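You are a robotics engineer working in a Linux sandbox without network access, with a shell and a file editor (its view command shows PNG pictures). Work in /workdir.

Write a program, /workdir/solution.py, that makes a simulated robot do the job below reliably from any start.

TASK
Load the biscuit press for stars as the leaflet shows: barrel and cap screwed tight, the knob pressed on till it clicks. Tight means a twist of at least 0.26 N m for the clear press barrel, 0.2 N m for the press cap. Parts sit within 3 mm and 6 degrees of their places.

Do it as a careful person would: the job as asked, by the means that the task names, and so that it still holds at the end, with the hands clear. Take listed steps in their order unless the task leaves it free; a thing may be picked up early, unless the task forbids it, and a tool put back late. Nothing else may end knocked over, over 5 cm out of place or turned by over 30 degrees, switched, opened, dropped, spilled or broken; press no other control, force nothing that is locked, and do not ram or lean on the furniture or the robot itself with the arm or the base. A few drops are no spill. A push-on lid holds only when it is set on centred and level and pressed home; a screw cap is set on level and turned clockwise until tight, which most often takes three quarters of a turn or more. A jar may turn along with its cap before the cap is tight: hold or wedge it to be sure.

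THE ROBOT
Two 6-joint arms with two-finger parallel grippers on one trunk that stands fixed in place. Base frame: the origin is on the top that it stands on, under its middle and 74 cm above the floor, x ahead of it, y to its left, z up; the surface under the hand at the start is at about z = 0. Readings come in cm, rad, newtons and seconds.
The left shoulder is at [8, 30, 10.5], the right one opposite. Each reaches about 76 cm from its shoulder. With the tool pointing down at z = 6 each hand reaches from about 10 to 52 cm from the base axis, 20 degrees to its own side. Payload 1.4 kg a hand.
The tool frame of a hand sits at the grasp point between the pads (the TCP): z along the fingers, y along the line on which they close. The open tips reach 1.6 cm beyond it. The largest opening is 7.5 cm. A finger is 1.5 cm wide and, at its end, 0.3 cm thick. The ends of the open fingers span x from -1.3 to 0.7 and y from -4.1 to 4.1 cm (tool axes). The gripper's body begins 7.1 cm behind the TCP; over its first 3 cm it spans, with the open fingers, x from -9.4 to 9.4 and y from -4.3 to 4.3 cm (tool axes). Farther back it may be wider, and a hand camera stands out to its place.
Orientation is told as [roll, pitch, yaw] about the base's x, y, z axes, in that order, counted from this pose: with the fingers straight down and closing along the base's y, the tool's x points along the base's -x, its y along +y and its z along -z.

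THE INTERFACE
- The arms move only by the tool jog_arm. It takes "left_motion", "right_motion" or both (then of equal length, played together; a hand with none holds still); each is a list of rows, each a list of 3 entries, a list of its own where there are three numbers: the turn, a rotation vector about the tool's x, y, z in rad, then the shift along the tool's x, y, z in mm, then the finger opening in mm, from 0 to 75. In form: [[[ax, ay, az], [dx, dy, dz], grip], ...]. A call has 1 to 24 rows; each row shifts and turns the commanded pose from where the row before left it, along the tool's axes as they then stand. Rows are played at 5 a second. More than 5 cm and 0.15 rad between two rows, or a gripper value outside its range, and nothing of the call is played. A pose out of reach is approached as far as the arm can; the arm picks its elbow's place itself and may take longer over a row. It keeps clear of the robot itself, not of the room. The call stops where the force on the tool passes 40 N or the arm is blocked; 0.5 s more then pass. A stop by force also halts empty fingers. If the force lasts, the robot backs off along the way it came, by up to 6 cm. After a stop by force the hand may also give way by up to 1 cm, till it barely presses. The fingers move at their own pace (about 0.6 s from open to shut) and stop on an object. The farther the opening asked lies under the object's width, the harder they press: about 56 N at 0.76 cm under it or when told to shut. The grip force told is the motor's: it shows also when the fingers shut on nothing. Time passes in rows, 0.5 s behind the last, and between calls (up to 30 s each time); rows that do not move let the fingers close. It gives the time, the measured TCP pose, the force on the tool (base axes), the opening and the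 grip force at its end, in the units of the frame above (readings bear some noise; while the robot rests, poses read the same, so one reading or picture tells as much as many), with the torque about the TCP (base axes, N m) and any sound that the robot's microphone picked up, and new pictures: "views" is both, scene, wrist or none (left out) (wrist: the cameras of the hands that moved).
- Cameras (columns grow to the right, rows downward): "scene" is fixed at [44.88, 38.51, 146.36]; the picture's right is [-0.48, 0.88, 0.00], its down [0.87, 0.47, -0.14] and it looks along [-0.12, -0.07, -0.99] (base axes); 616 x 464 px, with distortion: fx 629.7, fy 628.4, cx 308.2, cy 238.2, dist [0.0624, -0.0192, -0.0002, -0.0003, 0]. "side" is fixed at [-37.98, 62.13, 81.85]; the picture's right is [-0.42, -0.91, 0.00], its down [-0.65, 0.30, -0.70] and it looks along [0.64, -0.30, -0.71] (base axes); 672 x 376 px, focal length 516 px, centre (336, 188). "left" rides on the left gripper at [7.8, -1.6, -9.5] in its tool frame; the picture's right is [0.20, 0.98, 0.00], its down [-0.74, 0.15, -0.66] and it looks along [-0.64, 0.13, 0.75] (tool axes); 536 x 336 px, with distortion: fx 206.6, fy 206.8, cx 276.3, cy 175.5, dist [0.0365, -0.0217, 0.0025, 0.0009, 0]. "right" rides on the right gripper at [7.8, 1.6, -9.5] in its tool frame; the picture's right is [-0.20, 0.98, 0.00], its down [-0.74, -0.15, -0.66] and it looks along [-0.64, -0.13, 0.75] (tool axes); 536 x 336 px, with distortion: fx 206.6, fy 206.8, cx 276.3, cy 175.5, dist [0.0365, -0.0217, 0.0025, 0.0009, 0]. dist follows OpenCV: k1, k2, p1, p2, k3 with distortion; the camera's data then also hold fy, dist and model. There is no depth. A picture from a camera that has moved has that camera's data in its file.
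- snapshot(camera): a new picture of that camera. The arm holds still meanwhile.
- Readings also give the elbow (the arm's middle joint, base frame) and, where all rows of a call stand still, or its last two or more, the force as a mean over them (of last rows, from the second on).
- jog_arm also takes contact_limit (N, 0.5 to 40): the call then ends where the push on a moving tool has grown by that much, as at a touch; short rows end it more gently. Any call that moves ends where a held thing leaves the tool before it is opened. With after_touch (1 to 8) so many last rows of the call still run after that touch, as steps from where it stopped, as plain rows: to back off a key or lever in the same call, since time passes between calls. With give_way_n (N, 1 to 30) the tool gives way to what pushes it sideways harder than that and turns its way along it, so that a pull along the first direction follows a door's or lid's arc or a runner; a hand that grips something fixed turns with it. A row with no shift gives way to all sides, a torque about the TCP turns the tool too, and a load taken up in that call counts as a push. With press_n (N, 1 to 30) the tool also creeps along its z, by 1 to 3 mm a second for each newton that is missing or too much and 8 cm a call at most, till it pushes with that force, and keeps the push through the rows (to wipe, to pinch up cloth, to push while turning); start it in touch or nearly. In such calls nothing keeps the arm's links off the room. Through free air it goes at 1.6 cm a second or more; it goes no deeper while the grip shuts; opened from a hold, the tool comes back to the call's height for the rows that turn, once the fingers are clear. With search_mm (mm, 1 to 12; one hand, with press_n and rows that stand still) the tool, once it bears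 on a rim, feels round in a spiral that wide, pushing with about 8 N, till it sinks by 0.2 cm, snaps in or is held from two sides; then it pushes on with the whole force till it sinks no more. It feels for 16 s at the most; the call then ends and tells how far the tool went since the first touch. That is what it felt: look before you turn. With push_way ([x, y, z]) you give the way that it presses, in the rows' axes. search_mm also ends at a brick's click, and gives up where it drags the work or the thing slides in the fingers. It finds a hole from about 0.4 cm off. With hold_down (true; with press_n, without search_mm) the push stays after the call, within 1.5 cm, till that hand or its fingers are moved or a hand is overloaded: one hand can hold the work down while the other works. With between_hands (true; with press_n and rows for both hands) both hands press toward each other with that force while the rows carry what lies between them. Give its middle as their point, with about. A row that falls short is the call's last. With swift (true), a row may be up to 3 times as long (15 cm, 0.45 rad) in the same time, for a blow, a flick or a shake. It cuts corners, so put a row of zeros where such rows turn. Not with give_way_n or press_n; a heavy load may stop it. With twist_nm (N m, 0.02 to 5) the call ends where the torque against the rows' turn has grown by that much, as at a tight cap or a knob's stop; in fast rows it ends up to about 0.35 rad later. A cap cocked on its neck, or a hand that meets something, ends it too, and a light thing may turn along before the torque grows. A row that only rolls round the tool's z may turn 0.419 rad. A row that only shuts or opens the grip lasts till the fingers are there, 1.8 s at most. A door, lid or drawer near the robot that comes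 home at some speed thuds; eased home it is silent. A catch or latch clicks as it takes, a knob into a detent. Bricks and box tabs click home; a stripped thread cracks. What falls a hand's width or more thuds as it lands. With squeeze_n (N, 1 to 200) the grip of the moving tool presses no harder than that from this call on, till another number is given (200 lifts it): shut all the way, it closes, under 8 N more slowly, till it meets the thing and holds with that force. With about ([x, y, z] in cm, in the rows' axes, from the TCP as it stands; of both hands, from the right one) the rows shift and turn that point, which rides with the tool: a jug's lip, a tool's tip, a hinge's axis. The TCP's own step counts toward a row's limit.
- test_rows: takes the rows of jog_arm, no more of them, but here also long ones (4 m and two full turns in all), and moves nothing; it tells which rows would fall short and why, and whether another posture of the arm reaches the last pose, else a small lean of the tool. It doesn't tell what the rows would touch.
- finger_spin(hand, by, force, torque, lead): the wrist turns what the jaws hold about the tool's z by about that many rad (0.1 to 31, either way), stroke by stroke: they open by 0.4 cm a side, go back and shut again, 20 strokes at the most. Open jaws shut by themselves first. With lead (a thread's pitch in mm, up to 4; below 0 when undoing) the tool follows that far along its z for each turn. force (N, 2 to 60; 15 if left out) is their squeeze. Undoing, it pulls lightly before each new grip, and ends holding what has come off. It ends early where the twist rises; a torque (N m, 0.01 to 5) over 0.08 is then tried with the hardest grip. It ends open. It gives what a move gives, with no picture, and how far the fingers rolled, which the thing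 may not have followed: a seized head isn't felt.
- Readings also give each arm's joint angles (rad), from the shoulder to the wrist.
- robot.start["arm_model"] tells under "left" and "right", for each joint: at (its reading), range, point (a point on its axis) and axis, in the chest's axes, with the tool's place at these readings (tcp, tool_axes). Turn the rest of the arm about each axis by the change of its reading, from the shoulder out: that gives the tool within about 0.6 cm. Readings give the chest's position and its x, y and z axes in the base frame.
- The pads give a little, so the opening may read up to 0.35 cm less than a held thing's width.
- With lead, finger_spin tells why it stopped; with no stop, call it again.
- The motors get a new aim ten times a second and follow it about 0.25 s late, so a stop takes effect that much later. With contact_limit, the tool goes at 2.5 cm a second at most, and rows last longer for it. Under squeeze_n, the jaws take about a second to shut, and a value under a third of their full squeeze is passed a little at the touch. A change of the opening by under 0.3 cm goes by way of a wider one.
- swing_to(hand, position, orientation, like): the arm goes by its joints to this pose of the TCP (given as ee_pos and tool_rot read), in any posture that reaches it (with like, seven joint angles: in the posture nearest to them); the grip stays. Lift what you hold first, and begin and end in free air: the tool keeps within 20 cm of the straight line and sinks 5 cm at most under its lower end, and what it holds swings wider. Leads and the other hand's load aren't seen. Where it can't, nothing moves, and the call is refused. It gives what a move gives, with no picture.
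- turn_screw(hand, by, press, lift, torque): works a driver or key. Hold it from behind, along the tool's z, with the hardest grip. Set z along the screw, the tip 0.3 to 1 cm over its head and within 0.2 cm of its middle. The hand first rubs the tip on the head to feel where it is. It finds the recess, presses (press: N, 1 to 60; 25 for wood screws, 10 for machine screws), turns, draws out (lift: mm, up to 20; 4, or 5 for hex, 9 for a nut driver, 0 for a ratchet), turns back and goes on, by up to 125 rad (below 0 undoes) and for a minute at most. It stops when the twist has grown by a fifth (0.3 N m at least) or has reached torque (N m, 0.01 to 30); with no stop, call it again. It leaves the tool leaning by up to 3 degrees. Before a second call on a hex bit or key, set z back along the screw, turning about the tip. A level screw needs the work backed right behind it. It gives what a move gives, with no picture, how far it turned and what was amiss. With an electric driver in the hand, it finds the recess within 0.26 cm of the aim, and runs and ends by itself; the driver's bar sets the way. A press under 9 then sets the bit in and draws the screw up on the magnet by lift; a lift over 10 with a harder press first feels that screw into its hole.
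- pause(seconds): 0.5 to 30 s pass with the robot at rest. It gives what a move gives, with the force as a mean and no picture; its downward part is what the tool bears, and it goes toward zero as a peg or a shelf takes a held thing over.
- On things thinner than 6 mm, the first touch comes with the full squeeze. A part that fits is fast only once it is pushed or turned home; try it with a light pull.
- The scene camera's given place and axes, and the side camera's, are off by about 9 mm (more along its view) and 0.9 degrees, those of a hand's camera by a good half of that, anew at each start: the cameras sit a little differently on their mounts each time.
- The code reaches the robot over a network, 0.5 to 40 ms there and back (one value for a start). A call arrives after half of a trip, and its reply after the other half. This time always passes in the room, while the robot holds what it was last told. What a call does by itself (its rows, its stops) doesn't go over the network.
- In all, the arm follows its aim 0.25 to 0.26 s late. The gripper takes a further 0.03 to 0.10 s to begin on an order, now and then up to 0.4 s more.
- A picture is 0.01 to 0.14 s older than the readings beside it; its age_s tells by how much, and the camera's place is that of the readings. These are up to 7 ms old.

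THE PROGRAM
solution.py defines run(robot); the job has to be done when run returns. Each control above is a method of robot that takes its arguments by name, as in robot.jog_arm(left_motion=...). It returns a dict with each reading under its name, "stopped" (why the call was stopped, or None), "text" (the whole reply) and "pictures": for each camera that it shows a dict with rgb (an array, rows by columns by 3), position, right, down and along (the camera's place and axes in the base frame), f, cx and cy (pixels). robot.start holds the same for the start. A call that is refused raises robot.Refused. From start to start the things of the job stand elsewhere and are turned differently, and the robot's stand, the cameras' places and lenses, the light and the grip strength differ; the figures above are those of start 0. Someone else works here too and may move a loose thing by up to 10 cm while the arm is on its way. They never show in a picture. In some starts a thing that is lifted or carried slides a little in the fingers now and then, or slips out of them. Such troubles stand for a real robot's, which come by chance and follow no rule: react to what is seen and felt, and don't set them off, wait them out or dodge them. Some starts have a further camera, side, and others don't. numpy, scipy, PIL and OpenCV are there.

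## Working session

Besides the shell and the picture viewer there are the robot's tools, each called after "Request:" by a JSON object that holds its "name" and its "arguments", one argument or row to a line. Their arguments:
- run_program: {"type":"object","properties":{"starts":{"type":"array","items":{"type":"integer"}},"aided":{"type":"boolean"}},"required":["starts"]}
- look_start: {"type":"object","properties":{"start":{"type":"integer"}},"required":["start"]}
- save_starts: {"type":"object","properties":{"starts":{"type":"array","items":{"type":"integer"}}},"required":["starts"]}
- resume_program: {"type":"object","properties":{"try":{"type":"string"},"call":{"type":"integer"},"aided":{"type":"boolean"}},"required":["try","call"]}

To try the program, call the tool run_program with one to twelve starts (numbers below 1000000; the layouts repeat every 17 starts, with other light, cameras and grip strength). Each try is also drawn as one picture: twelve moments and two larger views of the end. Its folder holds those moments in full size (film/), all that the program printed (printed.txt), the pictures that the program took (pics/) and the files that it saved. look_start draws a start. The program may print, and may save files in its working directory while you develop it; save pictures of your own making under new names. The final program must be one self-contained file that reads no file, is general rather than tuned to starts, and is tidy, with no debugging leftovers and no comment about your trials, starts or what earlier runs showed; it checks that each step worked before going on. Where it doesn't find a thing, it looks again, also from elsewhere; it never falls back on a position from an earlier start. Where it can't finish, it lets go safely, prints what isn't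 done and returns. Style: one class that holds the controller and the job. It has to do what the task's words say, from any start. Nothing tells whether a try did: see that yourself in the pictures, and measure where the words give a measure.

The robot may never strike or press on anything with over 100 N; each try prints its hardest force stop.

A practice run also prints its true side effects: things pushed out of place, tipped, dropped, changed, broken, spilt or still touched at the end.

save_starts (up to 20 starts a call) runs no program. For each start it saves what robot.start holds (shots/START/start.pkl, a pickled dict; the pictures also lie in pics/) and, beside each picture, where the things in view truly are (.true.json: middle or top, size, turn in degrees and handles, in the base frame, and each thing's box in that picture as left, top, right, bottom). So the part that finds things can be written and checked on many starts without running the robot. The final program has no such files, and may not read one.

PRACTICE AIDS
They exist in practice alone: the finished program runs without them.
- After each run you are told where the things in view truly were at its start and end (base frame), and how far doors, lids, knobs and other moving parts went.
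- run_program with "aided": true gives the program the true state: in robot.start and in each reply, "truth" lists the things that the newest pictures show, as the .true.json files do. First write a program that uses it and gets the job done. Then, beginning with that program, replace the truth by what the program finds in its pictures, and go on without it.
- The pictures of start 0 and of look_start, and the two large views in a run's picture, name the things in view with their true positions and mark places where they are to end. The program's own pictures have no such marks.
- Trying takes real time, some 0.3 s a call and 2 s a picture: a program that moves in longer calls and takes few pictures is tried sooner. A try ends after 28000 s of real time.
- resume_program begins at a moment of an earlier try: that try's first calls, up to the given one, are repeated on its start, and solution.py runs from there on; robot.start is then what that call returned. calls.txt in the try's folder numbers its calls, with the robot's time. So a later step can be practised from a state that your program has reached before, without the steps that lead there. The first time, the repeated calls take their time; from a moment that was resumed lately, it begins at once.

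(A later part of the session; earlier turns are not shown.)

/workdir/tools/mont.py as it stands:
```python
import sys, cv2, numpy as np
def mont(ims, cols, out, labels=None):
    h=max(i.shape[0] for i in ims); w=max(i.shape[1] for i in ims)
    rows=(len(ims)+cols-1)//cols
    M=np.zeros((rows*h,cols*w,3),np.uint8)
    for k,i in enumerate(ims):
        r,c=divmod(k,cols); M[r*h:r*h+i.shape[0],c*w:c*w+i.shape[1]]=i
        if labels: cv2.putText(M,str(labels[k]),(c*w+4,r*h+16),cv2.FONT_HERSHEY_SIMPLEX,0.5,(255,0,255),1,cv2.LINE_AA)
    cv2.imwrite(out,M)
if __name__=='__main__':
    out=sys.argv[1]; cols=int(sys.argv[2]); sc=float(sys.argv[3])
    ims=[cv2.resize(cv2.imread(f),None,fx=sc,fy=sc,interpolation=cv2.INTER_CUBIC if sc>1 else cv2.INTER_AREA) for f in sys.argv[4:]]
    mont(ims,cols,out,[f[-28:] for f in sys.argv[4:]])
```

```bash
cd /workdir && sed -n 1,300p src/d_skills.py
```

```text
    # ------------------------------------------------------------------ looking for things

    def viewpoint(self, radius, bearing, tilt, roll):
        """Poses of the tool on the table: distance and bearing from the arm's base, outward tilt and roll (degrees)."""
        bearing, tilt, roll = (turn(np.multiply.outer(angle, axis * DEG))
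                               for angle, axis in ((bearing, Z), (tilt, -Y), (roll, Z)))
        return pose(self.base, bearing) @ pose(np.multiply.outer(radius, X), tilt @ DOWN @ roll)

    def survey(self):
        """Look at the whole table from above everything on it, and find the parts, the leaflet and the rest."""
        self.look(self.robot.start)
        views = [self.view]
        self.glide(pose(Z * 3.5) @ self.tool(), pace=2)
        for radius, bearing, tilt, roll in SURVEY:
            goal = pose(Z * 16.3) @ self.viewpoint(radius, bearing, tilt, roll)
            self.play(np.linspace(self.joints, self.reach(goal)[0], 3)[1:], 4.5, look=True)
            views.append(self.view)
        self.surveying = False
        # The plainest parts come first, as each find makes the arm's pose surer for the next.
        for name in ('clover disc', 'ribbon disc', 'ring', 'star disc', 'foot', 'cap', 'dough', 'knob', 'barrel',
                     'sleeve', 'plunger'):
            self.believe(self.parts[name], self.search(self.parts[name], views, upright=True), SURE)
            if name == 'foot':
                self.find_leaflet(views)
        for name in GRIPS:
            if self.parts[name].rest is None:
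                self.locate(self.parts[name], views)
        self.find_rest()

    def believe(self, part, find, least):
        self.note(f'find {part.name} {find.score:.2f} {getattr(find, "place", "")}')
        if find.score > least:
            self.state, self.covariance, part.rest, part.parent = find.belief
        return find.score > least

    def inspect(self, spot, floor):
        """Two views of a spot from different sides, with the hand and its load above a height."""
        spot, load, free = spot * [1, 1, 0] + 2 * Z, self.load(), np.uint8(self.view.free)
        radius, swing, tilt, roll = np.mgrid[14:52:6, -45:46:15, 7:40:8, -90:91:30].reshape(4, -1)
        goals = self.viewpoint(radius, np.arctan2(*(spot - self.base)[1::-1]) / DEG + swing, tilt, roll)
        goals[:, 2, 3] = floor - apply(goals, TIPS if load is None else np.vstack([TIPS, load]))[..., 2].min(1)
        if self.held:
            cv2.fillConvexPoly(free, cv2.convexHull(np.int32(self.project(apply(inverse(self.mount), load)))), 0)
        seen = apply(inverse(goals @ self.mount), spot[None])[:, 0]
        margin = sample(cv2.distanceTransform(free, cv2.DIST_L2, 3), self.project(seen))[:, 0]
        field = margin * seen[:, 2] / self.focal[0]
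        joints, merit = self.rate(goals, 0.5, load=load)
        merit = np.where(field > 3, merit + 0.3 * np.minimum(field, 12) - 0.15 * norm(seen), -np.inf)
        ways, views = unit((goals @ self.mount)[:, :3, 3] - spot), []
        for _ in range(6):
            if len(views) < 2 and (index := self.best(joints, merit)):
                if self.route(joints[index]) is not None:
                    self.travel(joints[index])
                    views.append(self.view)
                merit = merit - 3 * np.exp(-(norm(ways - ways[index]) / 0.4) ** 2)
        return views

    def locate(self, part, views=()):
        """Find a part in some views, or else in new ones from place after place, near its last one first."""
        last = self.base + 30 * X if part.rest is None else self.middle(part)
        floor = 2 + max([12] + [SEATS.get(member.name, 0) + member.height
                                for member in self.members(part) if member is not part])
        spots = self.base + revolve(np.array([[20], [36], [54]]), 0, np.arange(-130, 30, 30) * DEG).reshape(-1, 3)
        spots = [spot for spot in spots[np.argsort(norm(spots - last))] if spot[1] > -2]
        for spot in [None] * bool(views) + [last] + spots:
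            views = views if spot is None else self.inspect(spot, floor)
            find = self.search(part, views, *(() if spot is None else (spot, 25)))
            if self.believe(part, find, SURE if find.upright else np.inf):
                return views
            if find.score > SEEN:
                views = self.inspect(find.place, floor)
                if self.believe(part, self.search(part, views, find.place, 5), (SEEN + SURE) / 2):
                    return views
        raise LookupError(f'the {part.name} is nowhere to be seen')

    def expect(self, part, in_view=False):
        """Make sure that the last picture shows a part, or one that it moves with, where it is thought to be."""
        part = self.root(part)
        for second in (False, True):
            scores = [self.view.shown[member.name] for member in self.members(part) if member.name in self.view.shown]
            if max(scores, default=0 if in_view else 1) > SEEN:
                return
            self.note(f'NOT SEEN {part.name} {self.view.shown}')
            if not second:
                self.doubt(part, 2 * self.jump(part))
                self.look()
        raise RuntimeError(f'the {part.name} is not where it was')

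    # ------------------------------------------------------------------ picking and putting down

    def handle(self, part):
        """Height, width, squeeze and tilts for gripping a part. The press is gripped by what is screwed on last."""
        for other in self.members(part)[::-1]:
            if other is not part and other.turns > 1:
                height, width, squeeze, tilts = GRIPS[other.name]
                return SEATS[other.name] + height, width, squeeze, tilts + (30, 36)
        return GRIPS[part.name]

    def mounted(self):
        return [part.name for part in self.members(self.parts['foot'])]

    @staticmethod
    def grips(heights, tilts):
        """Poses of the tool in a part's frame, heading along its x."""
        axes = turn(-Y * np.reshape(tilts, (-1, 1)) * DEG) @ DOWN
        return pose(Z * np.reshape(heights, (-1, 1, 1)), axes).reshape(-1, 4, 4) @ pose(-PAD)

    def leanings(self, part):
        """Poses in which to let a part go to stand at the origin: upright, or leaning so little that it falls back."""
        edge, height = part.drums[0][0] * X, max(SEATS.get(other.name, 0) * (other is not part) + other.height
                                                 for other in self.members(part))
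        leans = np.array([[0], [0.3], [0.55]]) * np.arctan2(edge[0], height / 2)
        return pose(edge, turn(leans * Y)) @ pose(-edge)

    def rate(self, goals, rise, least=-1.2, **clearance):
        """Joint angles for poses of the tool, and their merit if it comes down by `rise` with the `least` leeway."""
        joints, room = self.solve(goals)
        merit, usable = np.full(room.shape, -np.inf), room > 0.03
        if usable.any():
            low = joints[usable]
            high, high_room = self.solve(pose(Z * rise) @ goals[usable], low)
            way = np.stack([low, (low + high) / 2, high])
            gap, leeway = self.clearance(way, **clearance).min(0), self.leeway(way).min(0)
            posture = 0.5 * np.abs(low[:, 5]) + 1.5 * np.abs(low[:, 4] - np.pi / 2) + 4 * np.maximum(0.9 - low[:, 2], 0)
            spare = np.minimum(np.minimum(room[usable], high_room), 0.1)
            roomy = 2 * np.sqrt(np.clip(gap, 0, 3)) + 3 * np.minimum(leeway - 1.3, 0) + 8 * spare
            merit[usable] = np.where((gap > 0.2) & (leeway > least) & (spare > 0), roomy - posture, -np.inf)
        return joints, merit

    def best(self, joints, merit):
        """The index of the best joint angles that the robot itself also finds possible."""
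        for margin in (0.4, 0):
            for flat in np.argsort(-merit, axis=None)[:20]:
                index = np.unravel_index(flat, merit.shape)
                if np.isfinite(merit[index]) and self.allowed(joints[index], margin):
                    return index
        return None

    def allowed(self, joints, margin):
        """Whether the robot would come straight down to some joint angles, and go on by a margin towards its base."""
        up, down = self.column(self.joints)[0][-1], self.column(joints)[0]
        poses = self.reading(np.vstack([self.aim, np.linspace(up, down[-1], 5), down[:10][::-1], joints]))
        poses[-1, :3, 3] += margin * unit(self.base - poses[-1, :3, 3])
        steps = change(np.eye(4), inverse(poses[:-1]) @ poses[1:])
        reply = self.robot.test_rows(left_motion=[[step[3:].tolist(), (step[:3] * 10).tolist(), 10 * self.opening]
                                                  for step in steps])
        self.tested(reply['text'])
        return str(len(steps)) not in str(reply.get('left hand would fall short', '')).split('(')[0]

    def wide(self, part):
        return min(self.handle(part)[1] + 2.8, 7.5)

    def plan_pick(self, part, grips, place=None, least=-1.2):
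        """The best way to take a part, and to stand it at a place: the turn about its axis, and the grip."""
        placed = self.where(part)
        spins = pose(axes=turn((np.arctan2(placed[2, 1], placed[2, 0]) + HEADINGS)[:, None] * Z))
        goals = placed @ spins[:, None] @ grips
        joints, merit = self.rate(goals, 1.5, least, opening=self.wide(part), straddled=part)
        drop = np.abs(goals[..., 2, 1]) * self.wide(part) / 2      # of the lower fingertip
        merit = np.where(drop < np.clip(goals[..., 2, 3] - 2, 0.35, 1), merit - drop, -np.inf)
        merit = merit - 1.7 * np.abs(np.arccos(-grips[:, 2, 2]) - np.arccos(-grips[0, 2, 2]))
        for axes in part.tried:
            merit = merit - 1.5 * (norm(goals[..., :3, :3] - axes).max(-1) < 0.15)
        usable = np.isfinite(merit).any(0)
        if place is not None and usable.any():
            ends = pose(place, turn(HEADINGS[::2, None, None, None] * Z))
            ends = ends if place[2] > 1 else ends @ self.leanings(part)[:, None]
            skip = [part.name] + self.mounted() * int(place[2] > 1 or part.name == 'foot')
            there = self.rate(ends @ grips[usable], 2.5, opening=self.wide(part), skip=skip, straddled=part)[1].max(0)
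            merit[:, usable] += (there - np.arange(len(there))[:, None]).max(0)
        index = self.best(joints, merit)
        return index and (spins[index[0]], grips[index[1]])

    def reach_for(self, part, spin, grip):
        """Bring the open fingers round a part, watching it on the way."""
        def goal(rise=0.0):
            tool = self.where(part) @ spin @ grip
            return pose(Z * (rise + max(0, 0.05 - apply(tool, TIPS)[:, 2].min()))) @ tool

        over, planned = self.hull(self.root(part))[:, 2].max() - apply(goal(), TIPS)[:, 2].min(), self.middle(part)
        self.opening = self.wide(part)
        self.doubt(self.root(part), 0.6 * self.jump(self.root(part)))
        self.travel(self.reach(goal(over + 2))[0])
        self.expect(part)
        if norm(self.middle(part) - planned) > 2:
            raise RuntimeError(f'the {part.name} has been moved')
        self.glide(goal(over + 0.4), look=True)
        self.expect(part)
        self.settle(PAD, apply(goal(over + 0.4), PAD[None])[0], fine=0.005)
        self.glide(goal(), look=True)
        self.expect(part, in_view=True)
        self.settle(PAD, apply(goal(), PAD[None])[0], fine=0.0025 if part.height > 1 else 0.0012)
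        if norm(apply(self.tool(), PAD[None]) - apply(goal(), PAD[None]))[0] > 0.6:
            raise RuntimeError(f'the fingers do not get round the {part.name}')

    def shut(self, part):
        _, width, squeeze, _ = self.handle(part)
        self.fingers(0, squeeze_n=squeeze)
        if abs(self.width - width) > 0.35:
            raise RuntimeError(f'the fingers did not get hold of the {part.name}')

    def shut_on(self, part, spin, grip):
        """Close the fingers. The pads centre the part between them, and leave it where it is otherwise."""
        before = inverse(self.tool()) @ self.where(part) @ spin
        self.shut(part)
        local = inverse(grip)
        shift = (apply(before, grip[None, :3, 3]) - apply(local, grip[None, :3, 3]))[0] * [1, 0, 1]
        self.assume(part, pose(shift) @ local, [0.12, 0.04, 0.1, 1 * DEG, 3 * DEG, 0.5 * DEG], 'hand', PAD)
        self.held, part.width = part, self.width

    def pick(self, part, spin, grip):
        part.tried.append((self.where(part) @ spin @ grip)[:3, :3])
        self.reach_for(part, spin, grip)
        self.shut_on(part, spin, grip)
        part.tried.clear()
        self.rise(2.5)
        self.expect(part)
        self.note('picked')

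    def take(self, part, place):
        """Get hold of a part so that it can be brought upright to a place, setting it down on the way if need be."""
        if self.held and (self.held is not part or self.station(place, straddled=part) is None):
            self.set_down()
        height, _, _, tilts = self.handle(part)
        heights = height * np.array([1, 0.75, 0.55] if part.height > 5 else [1])
        for _ in range(4):
            if self.held:
                return
            outward = unit(self.middle(part) - self.base + Z)
            if part.name in ('dough', 'sleeve') and self.where(part)[:3, 2] @ outward < 0:
                part.rest = part.rest @ pose(Z * part.height, turn(X * np.pi))      # either end will do for the top
            if plan := self.plan_pick(part, self.grips(height, tilts), place, 0.7):
                self.pick(part, *plan)
            elif plan := self.plan_pick(part, self.grips(heights[:2], range(0, 85, 5)),
                                        self.free_places(part, -np.inf)[0]):
                self.pick(part, *plan)
                if place[2] > 1:
                    self.set_down(-np.inf)
            elif plan := self.plan_pick(part, self.grips(heights, [*range(0, 120, 5), *range(-110, -65, 5)])):
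                self.pick(part, *plan)
                self.set_down(-np.inf)
            else:
                break
        if not self.held:
            raise RuntimeError(f'no room to take the {part.name}')

    def bring(self, place, heading):
        """The tool's pose that sets the held part upright at a place."""
        return pose(place, turn(np.multiply.outer(heading, Z))) @ inverse(self.grasped())

    def loose(self):
        return min(self.width + 1.6, 7.5)

    def station(self, place, **clearance):
        """The best heading for setting the held part at a place."""
        goals = self.bring(place, HEADINGS)
        index = self.best(*self.rate(goals, 1.5, opening=self.loose(), skip=self.mounted(), **clearance))
        return index and HEADINGS[index[0]]

    def release(self, local, spread, parent=None):
        part, self.held = self.held, None
        self.assume(part, local, spread, parent, apply(local, Z[None] * part.height / 2)[0])
        self.fingers(self.loose())

    def set_down(self, slack=0.3):
        """Put the held part on a free place: upright, or else lying so that the next grip can stand it up."""
        part = self.held
        places = self.free_places(part, slack)
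        for leaning in self.leanings(part):
            for place in places[:4]:
                ends = pose(place, turn(HEADINGS[:, None] * Z))
                goals = ends @ leaning @ inverse(self.grasped())
                if index := self.best(*self.rate(goals, 1.5, opening=self.loose(), straddled=part)):
                    return self.put(ends[index], leaning)
        lying = pose(places[:, None, None], turn(HEADINGS[::2, None, None] * Z)) @ self.lying(part)
        goals = lying @ self.grips(self.handle(part)[0], (55, 65))
        again = self.rate(goals, 1.5, opening=self.wide(part), straddled=part)[1]
        lying = lying @ pose(axes=turn([0 * Z, np.pi * Z]))
        goals = lying @ inverse(self.grasped())
        joints, merit = self.rate(goals, 1.5, opening=self.wide(part), load=self.load(), straddled=part)
        index = self.best(joints, merit + np.maximum(again.max(-1, keepdims=True), -9))
        if not index:
            raise RuntimeError(f'no room to set the {part.name} down')
        self.put(lying[index])

    def put(self, placed, leaning=np.eye(4)):
        """Leave the held part in a pose on the table, or leaning so that it falls into that pose."""
        def goal(rise):
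            return pose(rise * Z) @ placed @ leaning @ inverse(self.grasped())

        part = self.held
        self.travel(self.reach(goal(2))[0])
        self.glide(goal(0.6), look=True)
        self.glide(goal(-0.25), pace=0.4)
        self.note('put')
        off = self.middle(part) - apply(placed @ leaning, Z[None] * part.height / 2)[0]
        self.release(pose(off * [1, 1, 0]) @ placed, 0.4 * STANDING)
        self.rise(self.hull(part)[:, 2].max() + 2 - self.tool()[2, 3])
        self.expect(part)
```

```bash
cd /workdir && sed -n 300,560p src/d_skills.py; cat tools/shim.py; cat exp8.py
```

```text
        self.expect(part)

    def free_places(self, part, slack):
        """Places in easy reach and far from all else, the best first: the part's own if it is nearly as good."""
        places = self.base + revolve(np.arange(21, 33)[:, None], 0, np.arange(-50, 16, 2) * DEG).reshape(-1, 3)
        places = np.vstack([self.middle(part) * [1, 1, 0], places])
        loose = [other for other in self.known() if other.parent is None and other is not part]
        gaps = [self.to_room(places + Z * 0.5) + 1] + [self.to_part(other, places + Z * 0.5) for other in loose]
        # The elbow comes low on the way to a far part.
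        ways = [self.middle(other) - self.base for other in loose if other.name in GRIPS]
        gaps += [np.abs(np.cross(places - self.base, unit(way))[:, 2]) - 5 for way in ways if norm(way) > 57]
        merit = (-np.exp(-(np.array(gaps) - 6) / 3).sum(0) - 0.01 * (norm(places - self.base) - 27) ** 2
                 - 0.5 * np.maximum(places[:, 1] - 32, 0))
        merit[0] += slack
        best = []
        for _ in range(20):
            best.append(places[merit.argmax()])
            merit[norm(places - best[-1]) < 3.5] = -np.inf
        return np.array(best)

    # ------------------------------------------------------------------ fitting one part to another

    def creep_over(self, place, point):
        """Creep till the shoulder alone would lower a point of the held part's axis to a place."""
        for count in range(4):
            if self.settle(apply(self.grasped(), Z[None] * point)[0], place(), height=False) and count:
                break
            self.look()
        self.note('lined')

    def lower(self, place, point):
        turns = self.trim(apply(self.grasped(), Z[None] * point)[0], place)
        self.shift(turns * [0, 1, 0, 0, 0, 0], pace=0.25)

    def hover(self, target, heading, level):
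        """Hold the part level a little above the pose in which its lower end is at a level over the target's top."""
        self.glide(self.bring(self.top(target) + (level + 1.1) * Z, heading), look=True)
        self.expect(target, in_view=True)
        self.expect(self.held, in_view=True)
        joints = self.reach(self.bring(self.top(target) + level * Z, heading))[0]
        lever = norm(self.top(target)[:2] - self.base[:2]) - 2
        self.shift(joints - self.joints - [0, 0.45 / lever, 0, 0, 0, 0], pace=1)

    def approach(self, part, target):
        """Fetch a part to just beyond the target's top, where the camera sees them both. Returns its heading."""
        self.take(part, self.top(target))
        heading, planned = self.station(self.top(target)), self.top(target)
        if heading is None:
            raise RuntimeError(f'no room to fit the {part.name}')
        self.doubt(self.parts['foot'], 0.2 * STANDING)
        self.travel(self.reach(self.bring(planned + revolve(3, 2.5, heading), heading))[0])
        self.note('aside')
        self.expect(target)
        self.expect(part)
        if norm(self.top(target) - planned) > 2:
            raise RuntimeError('the press has been moved')
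        return heading

    def depth(self, target):
        """How far the held part's lower end is under the target's top."""
        return self.top(target)[2] - self.where(self.held)[2, 3]

    def hangs(self):
        """Lift the hand a little, and see whether the foot comes with it."""
        foot = self.parts['foot']
        standing, low = self.where(foot), self.tool()
        self.rise(2.5, look=False)
        views = [self.develop(self.robot.snapshot(camera='left')['pictures']['left'])]
        stays, follows = (self.suppose(foot, placed, [0.1, 0.1, 0.1, DEG, DEG, 0], views).score
                          for placed in (standing, self.tool() @ inverse(low) @ standing))
        self.note(f'stays {stays:.2f} follows {follows:.2f}')
        return follows >= stays

    def caught(self):
        """Whether the held barrel's thread has taken the foot, which is too shallow a fit to be told by its depth."""
        low = self.tool()
        if not self.hangs():
            return False
        self.doubt(self.parts['foot'], 0.3 * STANDING)
        self.glide(pose(-0.3 * Z) @ low, pace=0.8, look=True)
        self.note('back')
        return True

    def insert(self, target, heading, inset, depth):
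        """Mate the held part with the target's top, or else feel round it. They meet once it is down by `inset`."""
        distances, quarters = np.array([[0, 0, 0.15, 0.15, 0.15, 0.15], [0, 0, 0, 2, 1, 3]])
        for off in revolve(distances, 0, heading + quarters * np.pi / 2):
            self.hover(target, heading, -inset)
            self.creep_over(lambda: self.top(target) + off, inset)
            self.lower(self.top(target) + off - 0.3 * Z, inset)
            self.glide(self.bring(self.top(target) + off - (inset + depth + 0.5) * Z, heading), pace=0.4, look=True)
            self.note(f'down {self.depth(target):.2f}')
            if self.caught() if self.held.name == 'barrel' else self.depth(target) > inset + depth - 0.1:
                return
        raise RuntimeError(f'the {self.held.name} does not fit on the {target.name}')

    def leave(self):
        """Let the held part go to its seat, and draw back."""
        part, foot = self.held, self.parts['foot']
        self.release(pose(Z * SEATS[part.name]), [0.1, 0.1, 0.15, 2 * DEG, 2 * DEG, 0], 'foot')
        self.doubt(foot, 0.2 * STANDING)
        self.rise(max(self.hull(foot)[:, 2].max() + 2.5 - self.tool()[2, 3], 3))
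        self.note('left', part.name)

    def seated(self, part):
        """Whether the last picture shows a part level in its seat."""
        local = inverse(self.where(self.parts['foot'])) @ self.where(part)
        return (self.view.shown.get(part.name, 0) > SURE and local[2, 2] > np.cos(6 * DEG)
                and abs(local[2, 3] - SEATS[part.name]) < 0.3)

    def above_tips(self):
        """How far the held part's lower end is over the fingertips."""
        return self.where(self.held)[2, 3] - apply(self.tool(), TIPS)[:, 2].min()

    def grip_in_place(self, part):
        """Bring the fingers round a part that is on the press already."""
        height, _, _, tilts = GRIPS[part.name]
        plan = self.plan_pick(part, self.grips(height, tilts))
        if not plan:
            raise RuntimeError(f'no room to grip the {part.name}')
        self.reach_for(part, *plan)
        return plan

    def bear(self, push):
        """Push straight down with so many newtons."""
        self.push, self.bias = push, np.zeros(6)
        self.play([self.joints], pace=0.8)

    # ------------------------------------------------------------------ screwing

    def arc(self, centre, angle):
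        """Joint angles that turn the tool about the upright through a point, as far as it can, and how far that is."""
        angles = np.linspace(0, angle, 2 + int(abs(angle) / 0.1))
        goals = pose(centre, turn(angles[:, None] * Z)) @ pose(-centre) @ self.tool()
        path, room = self.solve(goals, self.joints)
        gap = self.clearance(path, skip=self.mounted())
        count = np.cumprod((room > np.clip(room[0] - 0.002, 0, 0.06)) & (gap > min(gap[0] - 0.01, 1)))[1:].sum()
        return path[1:count + 1], abs(angles[count])

    def heading(self):
        return np.arctan2(-self.tool()[1, 0], -self.tool()[0, 0])

    def regrip(self, part):
        """Open the fingers, turn back anticlockwise and grip the part again."""
        height, _, _, tilts = GRIPS[part.name]
        self.fingers(7.5, look=True)
        self.play(self.arc(self.middle(part), 4.2)[0], look=True)
        self.expect(part)
        goal = pose(self.where(part)[:3, 3], turn(Z * self.heading())) @ self.grips(height, tilts[0])[0]
        self.glide(goal)
        self.settle(PAD, apply(goal, PAD[None])[0], fine=0.003)
        self.shut(part)

    def screw(self, part, turns):
        """Turn the gripped part clockwise, pressing on it so that the foot stays put."""
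        for _ in range(14):
            path, angle = self.arc(apply(self.tool(), PAD[None])[0], -min(2 * np.pi * turns, 4.2))
            self.bear(12)
            self.play(path)
            self.note(f'turned {angle:.1f}')
            self.bear(0)
            turns, part.turns = turns - angle / (2 * np.pi), part.turns + angle / (2 * np.pi)
            self.doubt(self.parts['foot'], 0.4 * STANDING)
            level = SEATS[part.name] + PITCH * max(TURNS - part.turns, 0)
            self.assume(part, pose(Z * level), [0.03, 0.03, 0.1, 0, 0, 0], 'foot')
            if turns < 0.02:
                return
            self.regrip(part)
        raise RuntimeError(f'no room to turn the {part.name}')

    def twist(self):
        """The twist on the held press, as the mean of what the two arms feel."""
        placed, felt = self.where(self.held), []
        for side in ('left', 'right'):
            lever = (self.reply[side + '_ee_pos'] - placed[:3, 3]) / 100
            torque = self.reply[side + '_wrist_torque'] + np.cross(lever, self.reply[side + '_ft_force'])
            felt.append(placed[:3, 2] @ torque)
        return (felt[0] - felt[1]) / 2

    def lift_press(self, part):
        """Lift the press by the gripped part, and see that the foot comes with it."""
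        foot = self.parts['foot']
        self.look()
        standing, tilt = self.where(foot), np.arccos(-self.tool()[2, 2]) / DEG
        spin = pose(axes=standing[:3, :3].T @ turn(Z * self.heading()))
        self.shut_on(foot, spin, self.grips(self.handle(foot)[0], tilt)[0])
        if not self.hangs():
            self.assume(part, inverse(self.tool()) @ self.where(part), 0.3 * SLIDING, 'hand', PAD)
            self.assume(foot, standing, 0.3 * STANDING)
            self.held, part.width, part.turns = part, self.width, 0
            raise RuntimeError(f'the thread of the {part.name} has not taken')
        self.look()
        self.note('lifted', part.name)

    def tighten(self):
        """Twist the held press while the other hand holds its foot. Returns the twist that it has come to."""
        foot = self.parts['foot']
        self.travel(self.reach(nudge(np.array(MEETING)) @ pose(axes=turn(10 * DEG * Z)) @ inverse(self.grasped()))[0])
        self.note('there')
        self.expect(foot)
        self.other.hold(self.where(foot))
        self.play()
        placed, start, zero, twists = self.where(foot), self.tool(), self.twist(), [0, 0]
        for angle in np.arange(0.04, 1.3, 0.04):
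            goal = pose(placed[:3, 3], turn(-angle * placed[:3, 2])) @ pose(-placed[:3, 3]) @ start
            joints, room = self.solve(goal, self.joints)
            if room < 0.02 or self.play([joints]):
                break
            twists.append(self.twist() - zero)
            if np.mean(twists[-2:]) > TIGHT:
                break
        self.note(f'twists {np.round(twists[2:], 2)}')
        self.other.withdraw()
        self.doubt(foot, SLIDING)
        self.look()
        self.note('twisted')
        return np.mean(twists[-2:])

    def get_ready(self, leaflet):
        """For the right arm: rise with shut fingers, swerving towards the wall as far as the leaflet demands."""
        self.look(self.robot.start)
        self.fingers(1)
        edge = apply(leaflet, np.array([[-10, 0, 32.5], [10, 0, 32.5]]))[:, 1].min()
        for swerve in (np.clip((self.base[1] + 8 - edge) / 3.6, 0, 1), 0.5):
            if not any(self.play([joints * [swerve, 1, 1, 1, 1, 1]], 2, look=True) for joints in RISING):
                self.play([WAITING], 4.5)
                self.fingers(7.5, look=True)
                self.surveying = False
                return
        raise RuntimeError('the right arm was held up')

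    def hold(self, placed):
        """For the right arm: come over the leaflet and grip the foot, which is near a pose."""
        foot = self.parts['foot']
        self.assume(foot, placed, [0.4, 0.4, 0.4, DEG, DEG, DEG])
        self.assume(self.parts['barrel'], pose(Z * SEATS['barrel']), np.zeros(6), 'foot')
        towards = inverse(placed)[:3, :3] @ revolve(1, 0, 75 * DEG)
        grip = pose(axes=turn(Z * np.arctan2(towards[1], towards[0]))) @ self.grips(2.2, 80)[0]

        def goal(short):
            return self.solve(self.where(foot) @ grip @ pose(-short * Z), np.r_[1.15, WAITING[1:]])[0]

        self.retreat = [np.r_[goal(9)[0], WAITING[1:]], WAITING]
        self.play([self.retreat[0], goal(9)], 4.5, look=True)
        self.retreat.insert(0, self.joints)
        for short in (7, 4, 0):
            self.expect(foot, in_view=True)
            self.play([goal(short)], 1.5, look=short > 0)
        self.fingers(0, squeeze_n=60)
        self.note('holding')
        if abs(self.width - GRIPS['foot'][1]) > 0.35:
            raise RuntimeError('the right hand did not get hold of the foot')

    def withdraw(self):
        """For the right arm: let go and return to where it waits."""
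        if self.retreat:
            self.fingers(7.5)
            self.play(self.retreat, 3.5)
            self.retreat = []


# ===================================================================== development shim
import pickle, time, traceback
NAMES={'press foot':'foot','star disc':'star disc','sealing ring':'ring','clear press barrel':'barrel','roll of chilled dough':'dough','plunger':'plunger','press cap':'cap','brass stop sleeve':'sleeve','palm knob':'knob','ribbon disc':'ribbon disc','clover disc':'clover disc'}
np.set_printoptions(precision=2,suppress=True,linewidth=200)
class Logged:
    def __init__(s,robot):
        s.r=robot; s.start=robot.start; s.Refused=robot.Refused; s.log=[]; s.truth={}; s.fresh=set(); s.keep('start',{},robot.start); s.n=0
    def keep(s,name,kw,o):
        d=dict(o); d['call']=name; d['kw']=kw; s.log.append(d)
        if o.get('pictures'):
            s.fresh=set()
            for t in o.get('truth') or []: s.truth[NAMES.get(t['name'],t['name'])]=t; s.fresh.add(NAMES.get(t['name'],t['name']))
    def __getattr__(s,name):
        def f(**kw):
            o=getattr(s.r,name)(**kw); s.keep(name,kw,o); s.n+=1; return o
        return f
class Dev(BiscuitPress):
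    def __init__(s,robot,side='left'):
        s.seeded=set(); s.watch=['foot']
        if len(robot.start.get('pictures') or {})<3 or 'arm_model' not in robot.start: robot.start=pickle.load(open('/workdir/shots/1/start.pkl','rb'))
        super().__init__(robot,side)
    def say(s,*a):
        with open('dev.txt','a') as f: print(*[x.replace('np.float64','') if isinstance(x,str) else x for x in a],file=f)
    def tested(s,text):
        if 'every row is in reach' not in text: s.say('   test_rows:',text[:300])
    def look(s,reply=None):
        if SEED and s.side=='left': s.seed()
        super().look(reply); v=s.view
        s.robot.log[-1]['snap']=dict(state=s.state.copy(),parts={p.name:(p.rest,p.parent) for p in s.known()},side=s.side,joints=v.joints,width=v.width,shown=v.shown,matched=[n for n,e in v.shown.items() if e>SEEN])
    def seed(s):
        for n,t in s.robot.truth.items():
            if n in s.seeded: continue
            s.seeded.add(n); c=np.array(t['centre'])
            if n in s.parts and t['tilt']==0: s.assume(s.parts[n],pose([*c[:2],t['foot_top_z'][0]]),0.4*STANDING)
            if n=='disc rest': s.rest=pose([*c[:2],0],turn(Z*t['yaw']*DEG))
            if n=='leaflet': s.leaflet=pose([*c[:2],0],turn(Z*(t['yaw']+180)*DEG))@pose([0,9.65,0],turn(X*35.5*DEG))
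    def note(s,tag,*names):
        o=s.reply; r1=lambda v,n=1:'['+' '.join(f'{x:.{n}f}' for x in v)+']'
        if tag.startswith('find'): return s.say(f'[{s.robot.n}] {tag}',s.robot.truth.get(tag[5:].split(' 0.')[0],{}).get('centre'))
        line=f"[{s.robot.n}] {tag} F={r1(o[s.side+'_ft_force'],0)} w={s.width}"
        ex=[l for l in o['text'].split('\n') if not l.startswith(('left','right','chest','time_s','pictures','truth','stops so far'))]
        if ex: line+=' '+str(ex)
        if s.robot.log[-1].get('pictures') and s.view:
            for n in dict.fromkeys([*names,*([s.held.name] if s.held else []),*getattr(s,'watch',())]):
                p=s.parts[n]
                if n in s.robot.fresh and p.rest is not None:
                    t=s.robot.truth[n]; W=s.where(p); c=apply(W,Z[None]*p.height/2)[0]; sh=s.view.shown.get(n)
                    line+=f" | {n[:4]} {r1(t['centre'])} t{t['tilt']} d{r1(c-t['centre'],2)} t{np.arccos(min(1,W[2,2]))/DEG:.1f}"+(f" ev{sh:.2f}" if sh is not None else '')
        s.say(line+(' R' if s.side=='right' else ''))
    def checkpoint(s,tag):
        f=lambda x:{k:v for k,v in x.__dict__.items() if k not in('robot','view','other')}
        pickle.dump((f(s),f(s.other),s.robot.truth),open(f'ck_{tag.replace(" ","_")}.pkl','wb')); s.say(f'== {tag} after call {s.robot.n} t={s.reply["time_s"]}')
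    def restore(s,path):
        d,o,tr=pickle.load(open(path,'rb')); s.__dict__.update(d); s.other.__dict__.update(o); s.robot.truth={**tr,**s.robot.truth}
def run(robot):
    r=Logged(robot); d=Dev(r)
    try: experiment(d)
    except Exception: d.say(traceback.format_exc()); print(traceback.format_exc()[-300:])
    finally: pickle.dump(r.log,open('log.pkl','wb'))
SEED=False
def experiment(d):
    d.work()
```

```bash
cd /workdir && cp -r src /tmp/src_v6 && ls runs | tail -40 && cat tools/see.py && cat tools/sumr.sh && cat tools/q.py && cat par.sh && df -h /workdir /tmp | cat
```

```text
030_start1
031_start1
032_start0
032_start1
032_start3
032_start7
033_start0
033_start2
033_start4
033_start5
033_start6
033_start7
033_start8
033_start9
034_start10
034_start11
034_start12
034_start13
034_start14
034_start15
034_start16
034_start34
035_start204
035_start205
035_start206
035_start207
035_start208
035_start209
035_start210
035_start211
035_start212
035_start213
036_start205
036_start206
036_start207
036_start212
037_start207
038_start207
039_start207
040_start207
# see.py RUN scale cols calls|all [x0,y0,x1,y1] [raw]: wrist pictures with the filter's overlay
import sys,pickle,glob; sys.path.insert(0,'/workdir/tools')
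exec(''.join(open(f).read() for f in sorted(glob.glob('/workdir/src/[a-z]_*.py'))))
from mont import mont
def load(run):
    L=pickle.load(open(run+'/log.pkl','rb'))
    st=L[0] if 'arm_model' in L[0] and len(L[0].get('pictures') or {})>=3 else pickle.load(open('/workdir/shots/1/start.pkl','rb'))
    return L,BiscuitPress(Record(start=st))
def restore(B,o):
    s=o['snap']; B=B if s['side']=='left' else B.other; B.state=s['state'].copy(); B.joints=s['joints']; B.width=s['width']
    for p in B.parts.values(): p.rest,p.parent=s['parts'].get(p.name,(None,None))
    B.held=next((p for p in B.known() if p.parent=='hand'),None)
    v=B.develop(o['pictures'][s['side']]); v.matched=s['matched']; return B,v,o['pictures'][s['side']]['rgb']
def overlay(B,v,rgb,k,box,raw=False):
    x0,y0,x1,y1=box; im=cv2.resize(rgb[y0:y1,x0:x1,::-1],None,fx=k,fy=k,interpolation=cv2.INTER_CUBIC)
    if not raw:
      for n,s in [(p.name,B.predict(v,B.state,p.name)) for p in B.known()]:
        for u in B.project(s.points)-[x0,y0]: cv2.circle(im,tuple(np.round(((u+.5)*k-.5)*16).astype(int)),9,(0,200,0) if n in v.matched else (255,0,255),-1,cv2.LINE_AA,4)
    return im
if __name__=='__main__':
    L,B=load(sys.argv[1]); k=float(sys.argv[2]); ok=[i for i,o in enumerate(L) if 'snap' in o and o['snap']['side'] in (o.get('pictures') or {})]
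    a=sys.argv[4]; idx=ok if a=='all' else [i for i in ok if int(a.split('-')[0])<=i<=int(a.split('-')[1])] if '-' in a else [min(ok,key=lambda i:abs(i-int(x))) for x in a.split(',')]
    box=list(map(int,sys.argv[5].split(','))) if len(sys.argv)>5 else (0,0,536,336)
    mont([overlay(*restore(B,L[i]),k,box,len(sys.argv)>6) for i in idx],int(sys.argv[3]),'/workdir/out/m.png',idx)
#!/bin/bash
for d in "$@"; do echo "--- $d"; grep -v test_rows $d/dev.txt | awk '/^==/{step=$2} /FAILED|NOT SEEN|JUMP/{sub(/ F=.*/,""); print "  " step ": " substr($0,1,130)} /\] down/{n[step]++} /twists/{sub(/ F=.*/,""); gsub(/  +/," "); t=t" | "substr($0,length($0)-22)} /pushed/{p=$3" "$4} END{printf "  downs:"; for(k in n) printf " %s=%d",k,n[k]; print "  twists" t, " push", p}'; grep -o "hardest press[^']*" $d/dev.txt | tail -1; grep -o "[a-z ]*leant[^']*" $d/dev.txt | sort | uniq -c;  grep "find" $d/dev.txt | awk '/\[16\]/{ if ($(NF-6)+0<0.5 && 0) print } !/\[16\]/{n++} END{if(n)print "  extra finds",n}'; done
# q.py RUN a b : joints and poses of calls a..b
import sys; sys.path.insert(0,'/workdir/tools')
from see import *
np.set_printoptions(precision=2,suppress=True,linewidth=220)
L,B=load(sys.argv[1])
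for i in range(int(sys.argv[2]),min(len(L),int(sys.argv[3])+1)):
    o=L[i]
    if o['call']!='jog_arm': print(i,o['call']); continue
    side='left' if 'left_motion' in o['kw'] else 'right'; A=B if side=='left' else B.other
    if 'snap' in o and o['snap']['side'] in o['pictures']: restore(B,o)
    q=np.array(o[side+'_joint angles'])[JOINTS]; T=A.tool(q)
    ex=[l[:110] for l in o['text'].split('\n') if not l.startswith(('left','right','chest','time_s','pictures','truth','stops so far','hardest press'))]
    print(i,side[0],q,T[:3,3].round(1),'t%.0f'%(np.arccos(-T[2,2])/DEG),'w',o[side+'_grip_width'],'n',len(o['kw'][side+'_motion']),'F',np.round(o[side+'_ft_force']),'P' if o.get('pictures') else '',ex or '')
#!/bin/bash
# par.sh script args... : two at a time
s=$1; shift; printf '%s\n' "$@" | OMP_NUM_THREADS=1 OPENBLAS_NUM_THREADS=1 xargs -P2 -n1 python3 $s 2>&1
Filesystem      Size  Used Avail Use% Mounted on
/dev/vda        252G  8.7G   73G  11% /
/dev/vda        252G  8.7G   73G  11% /
```

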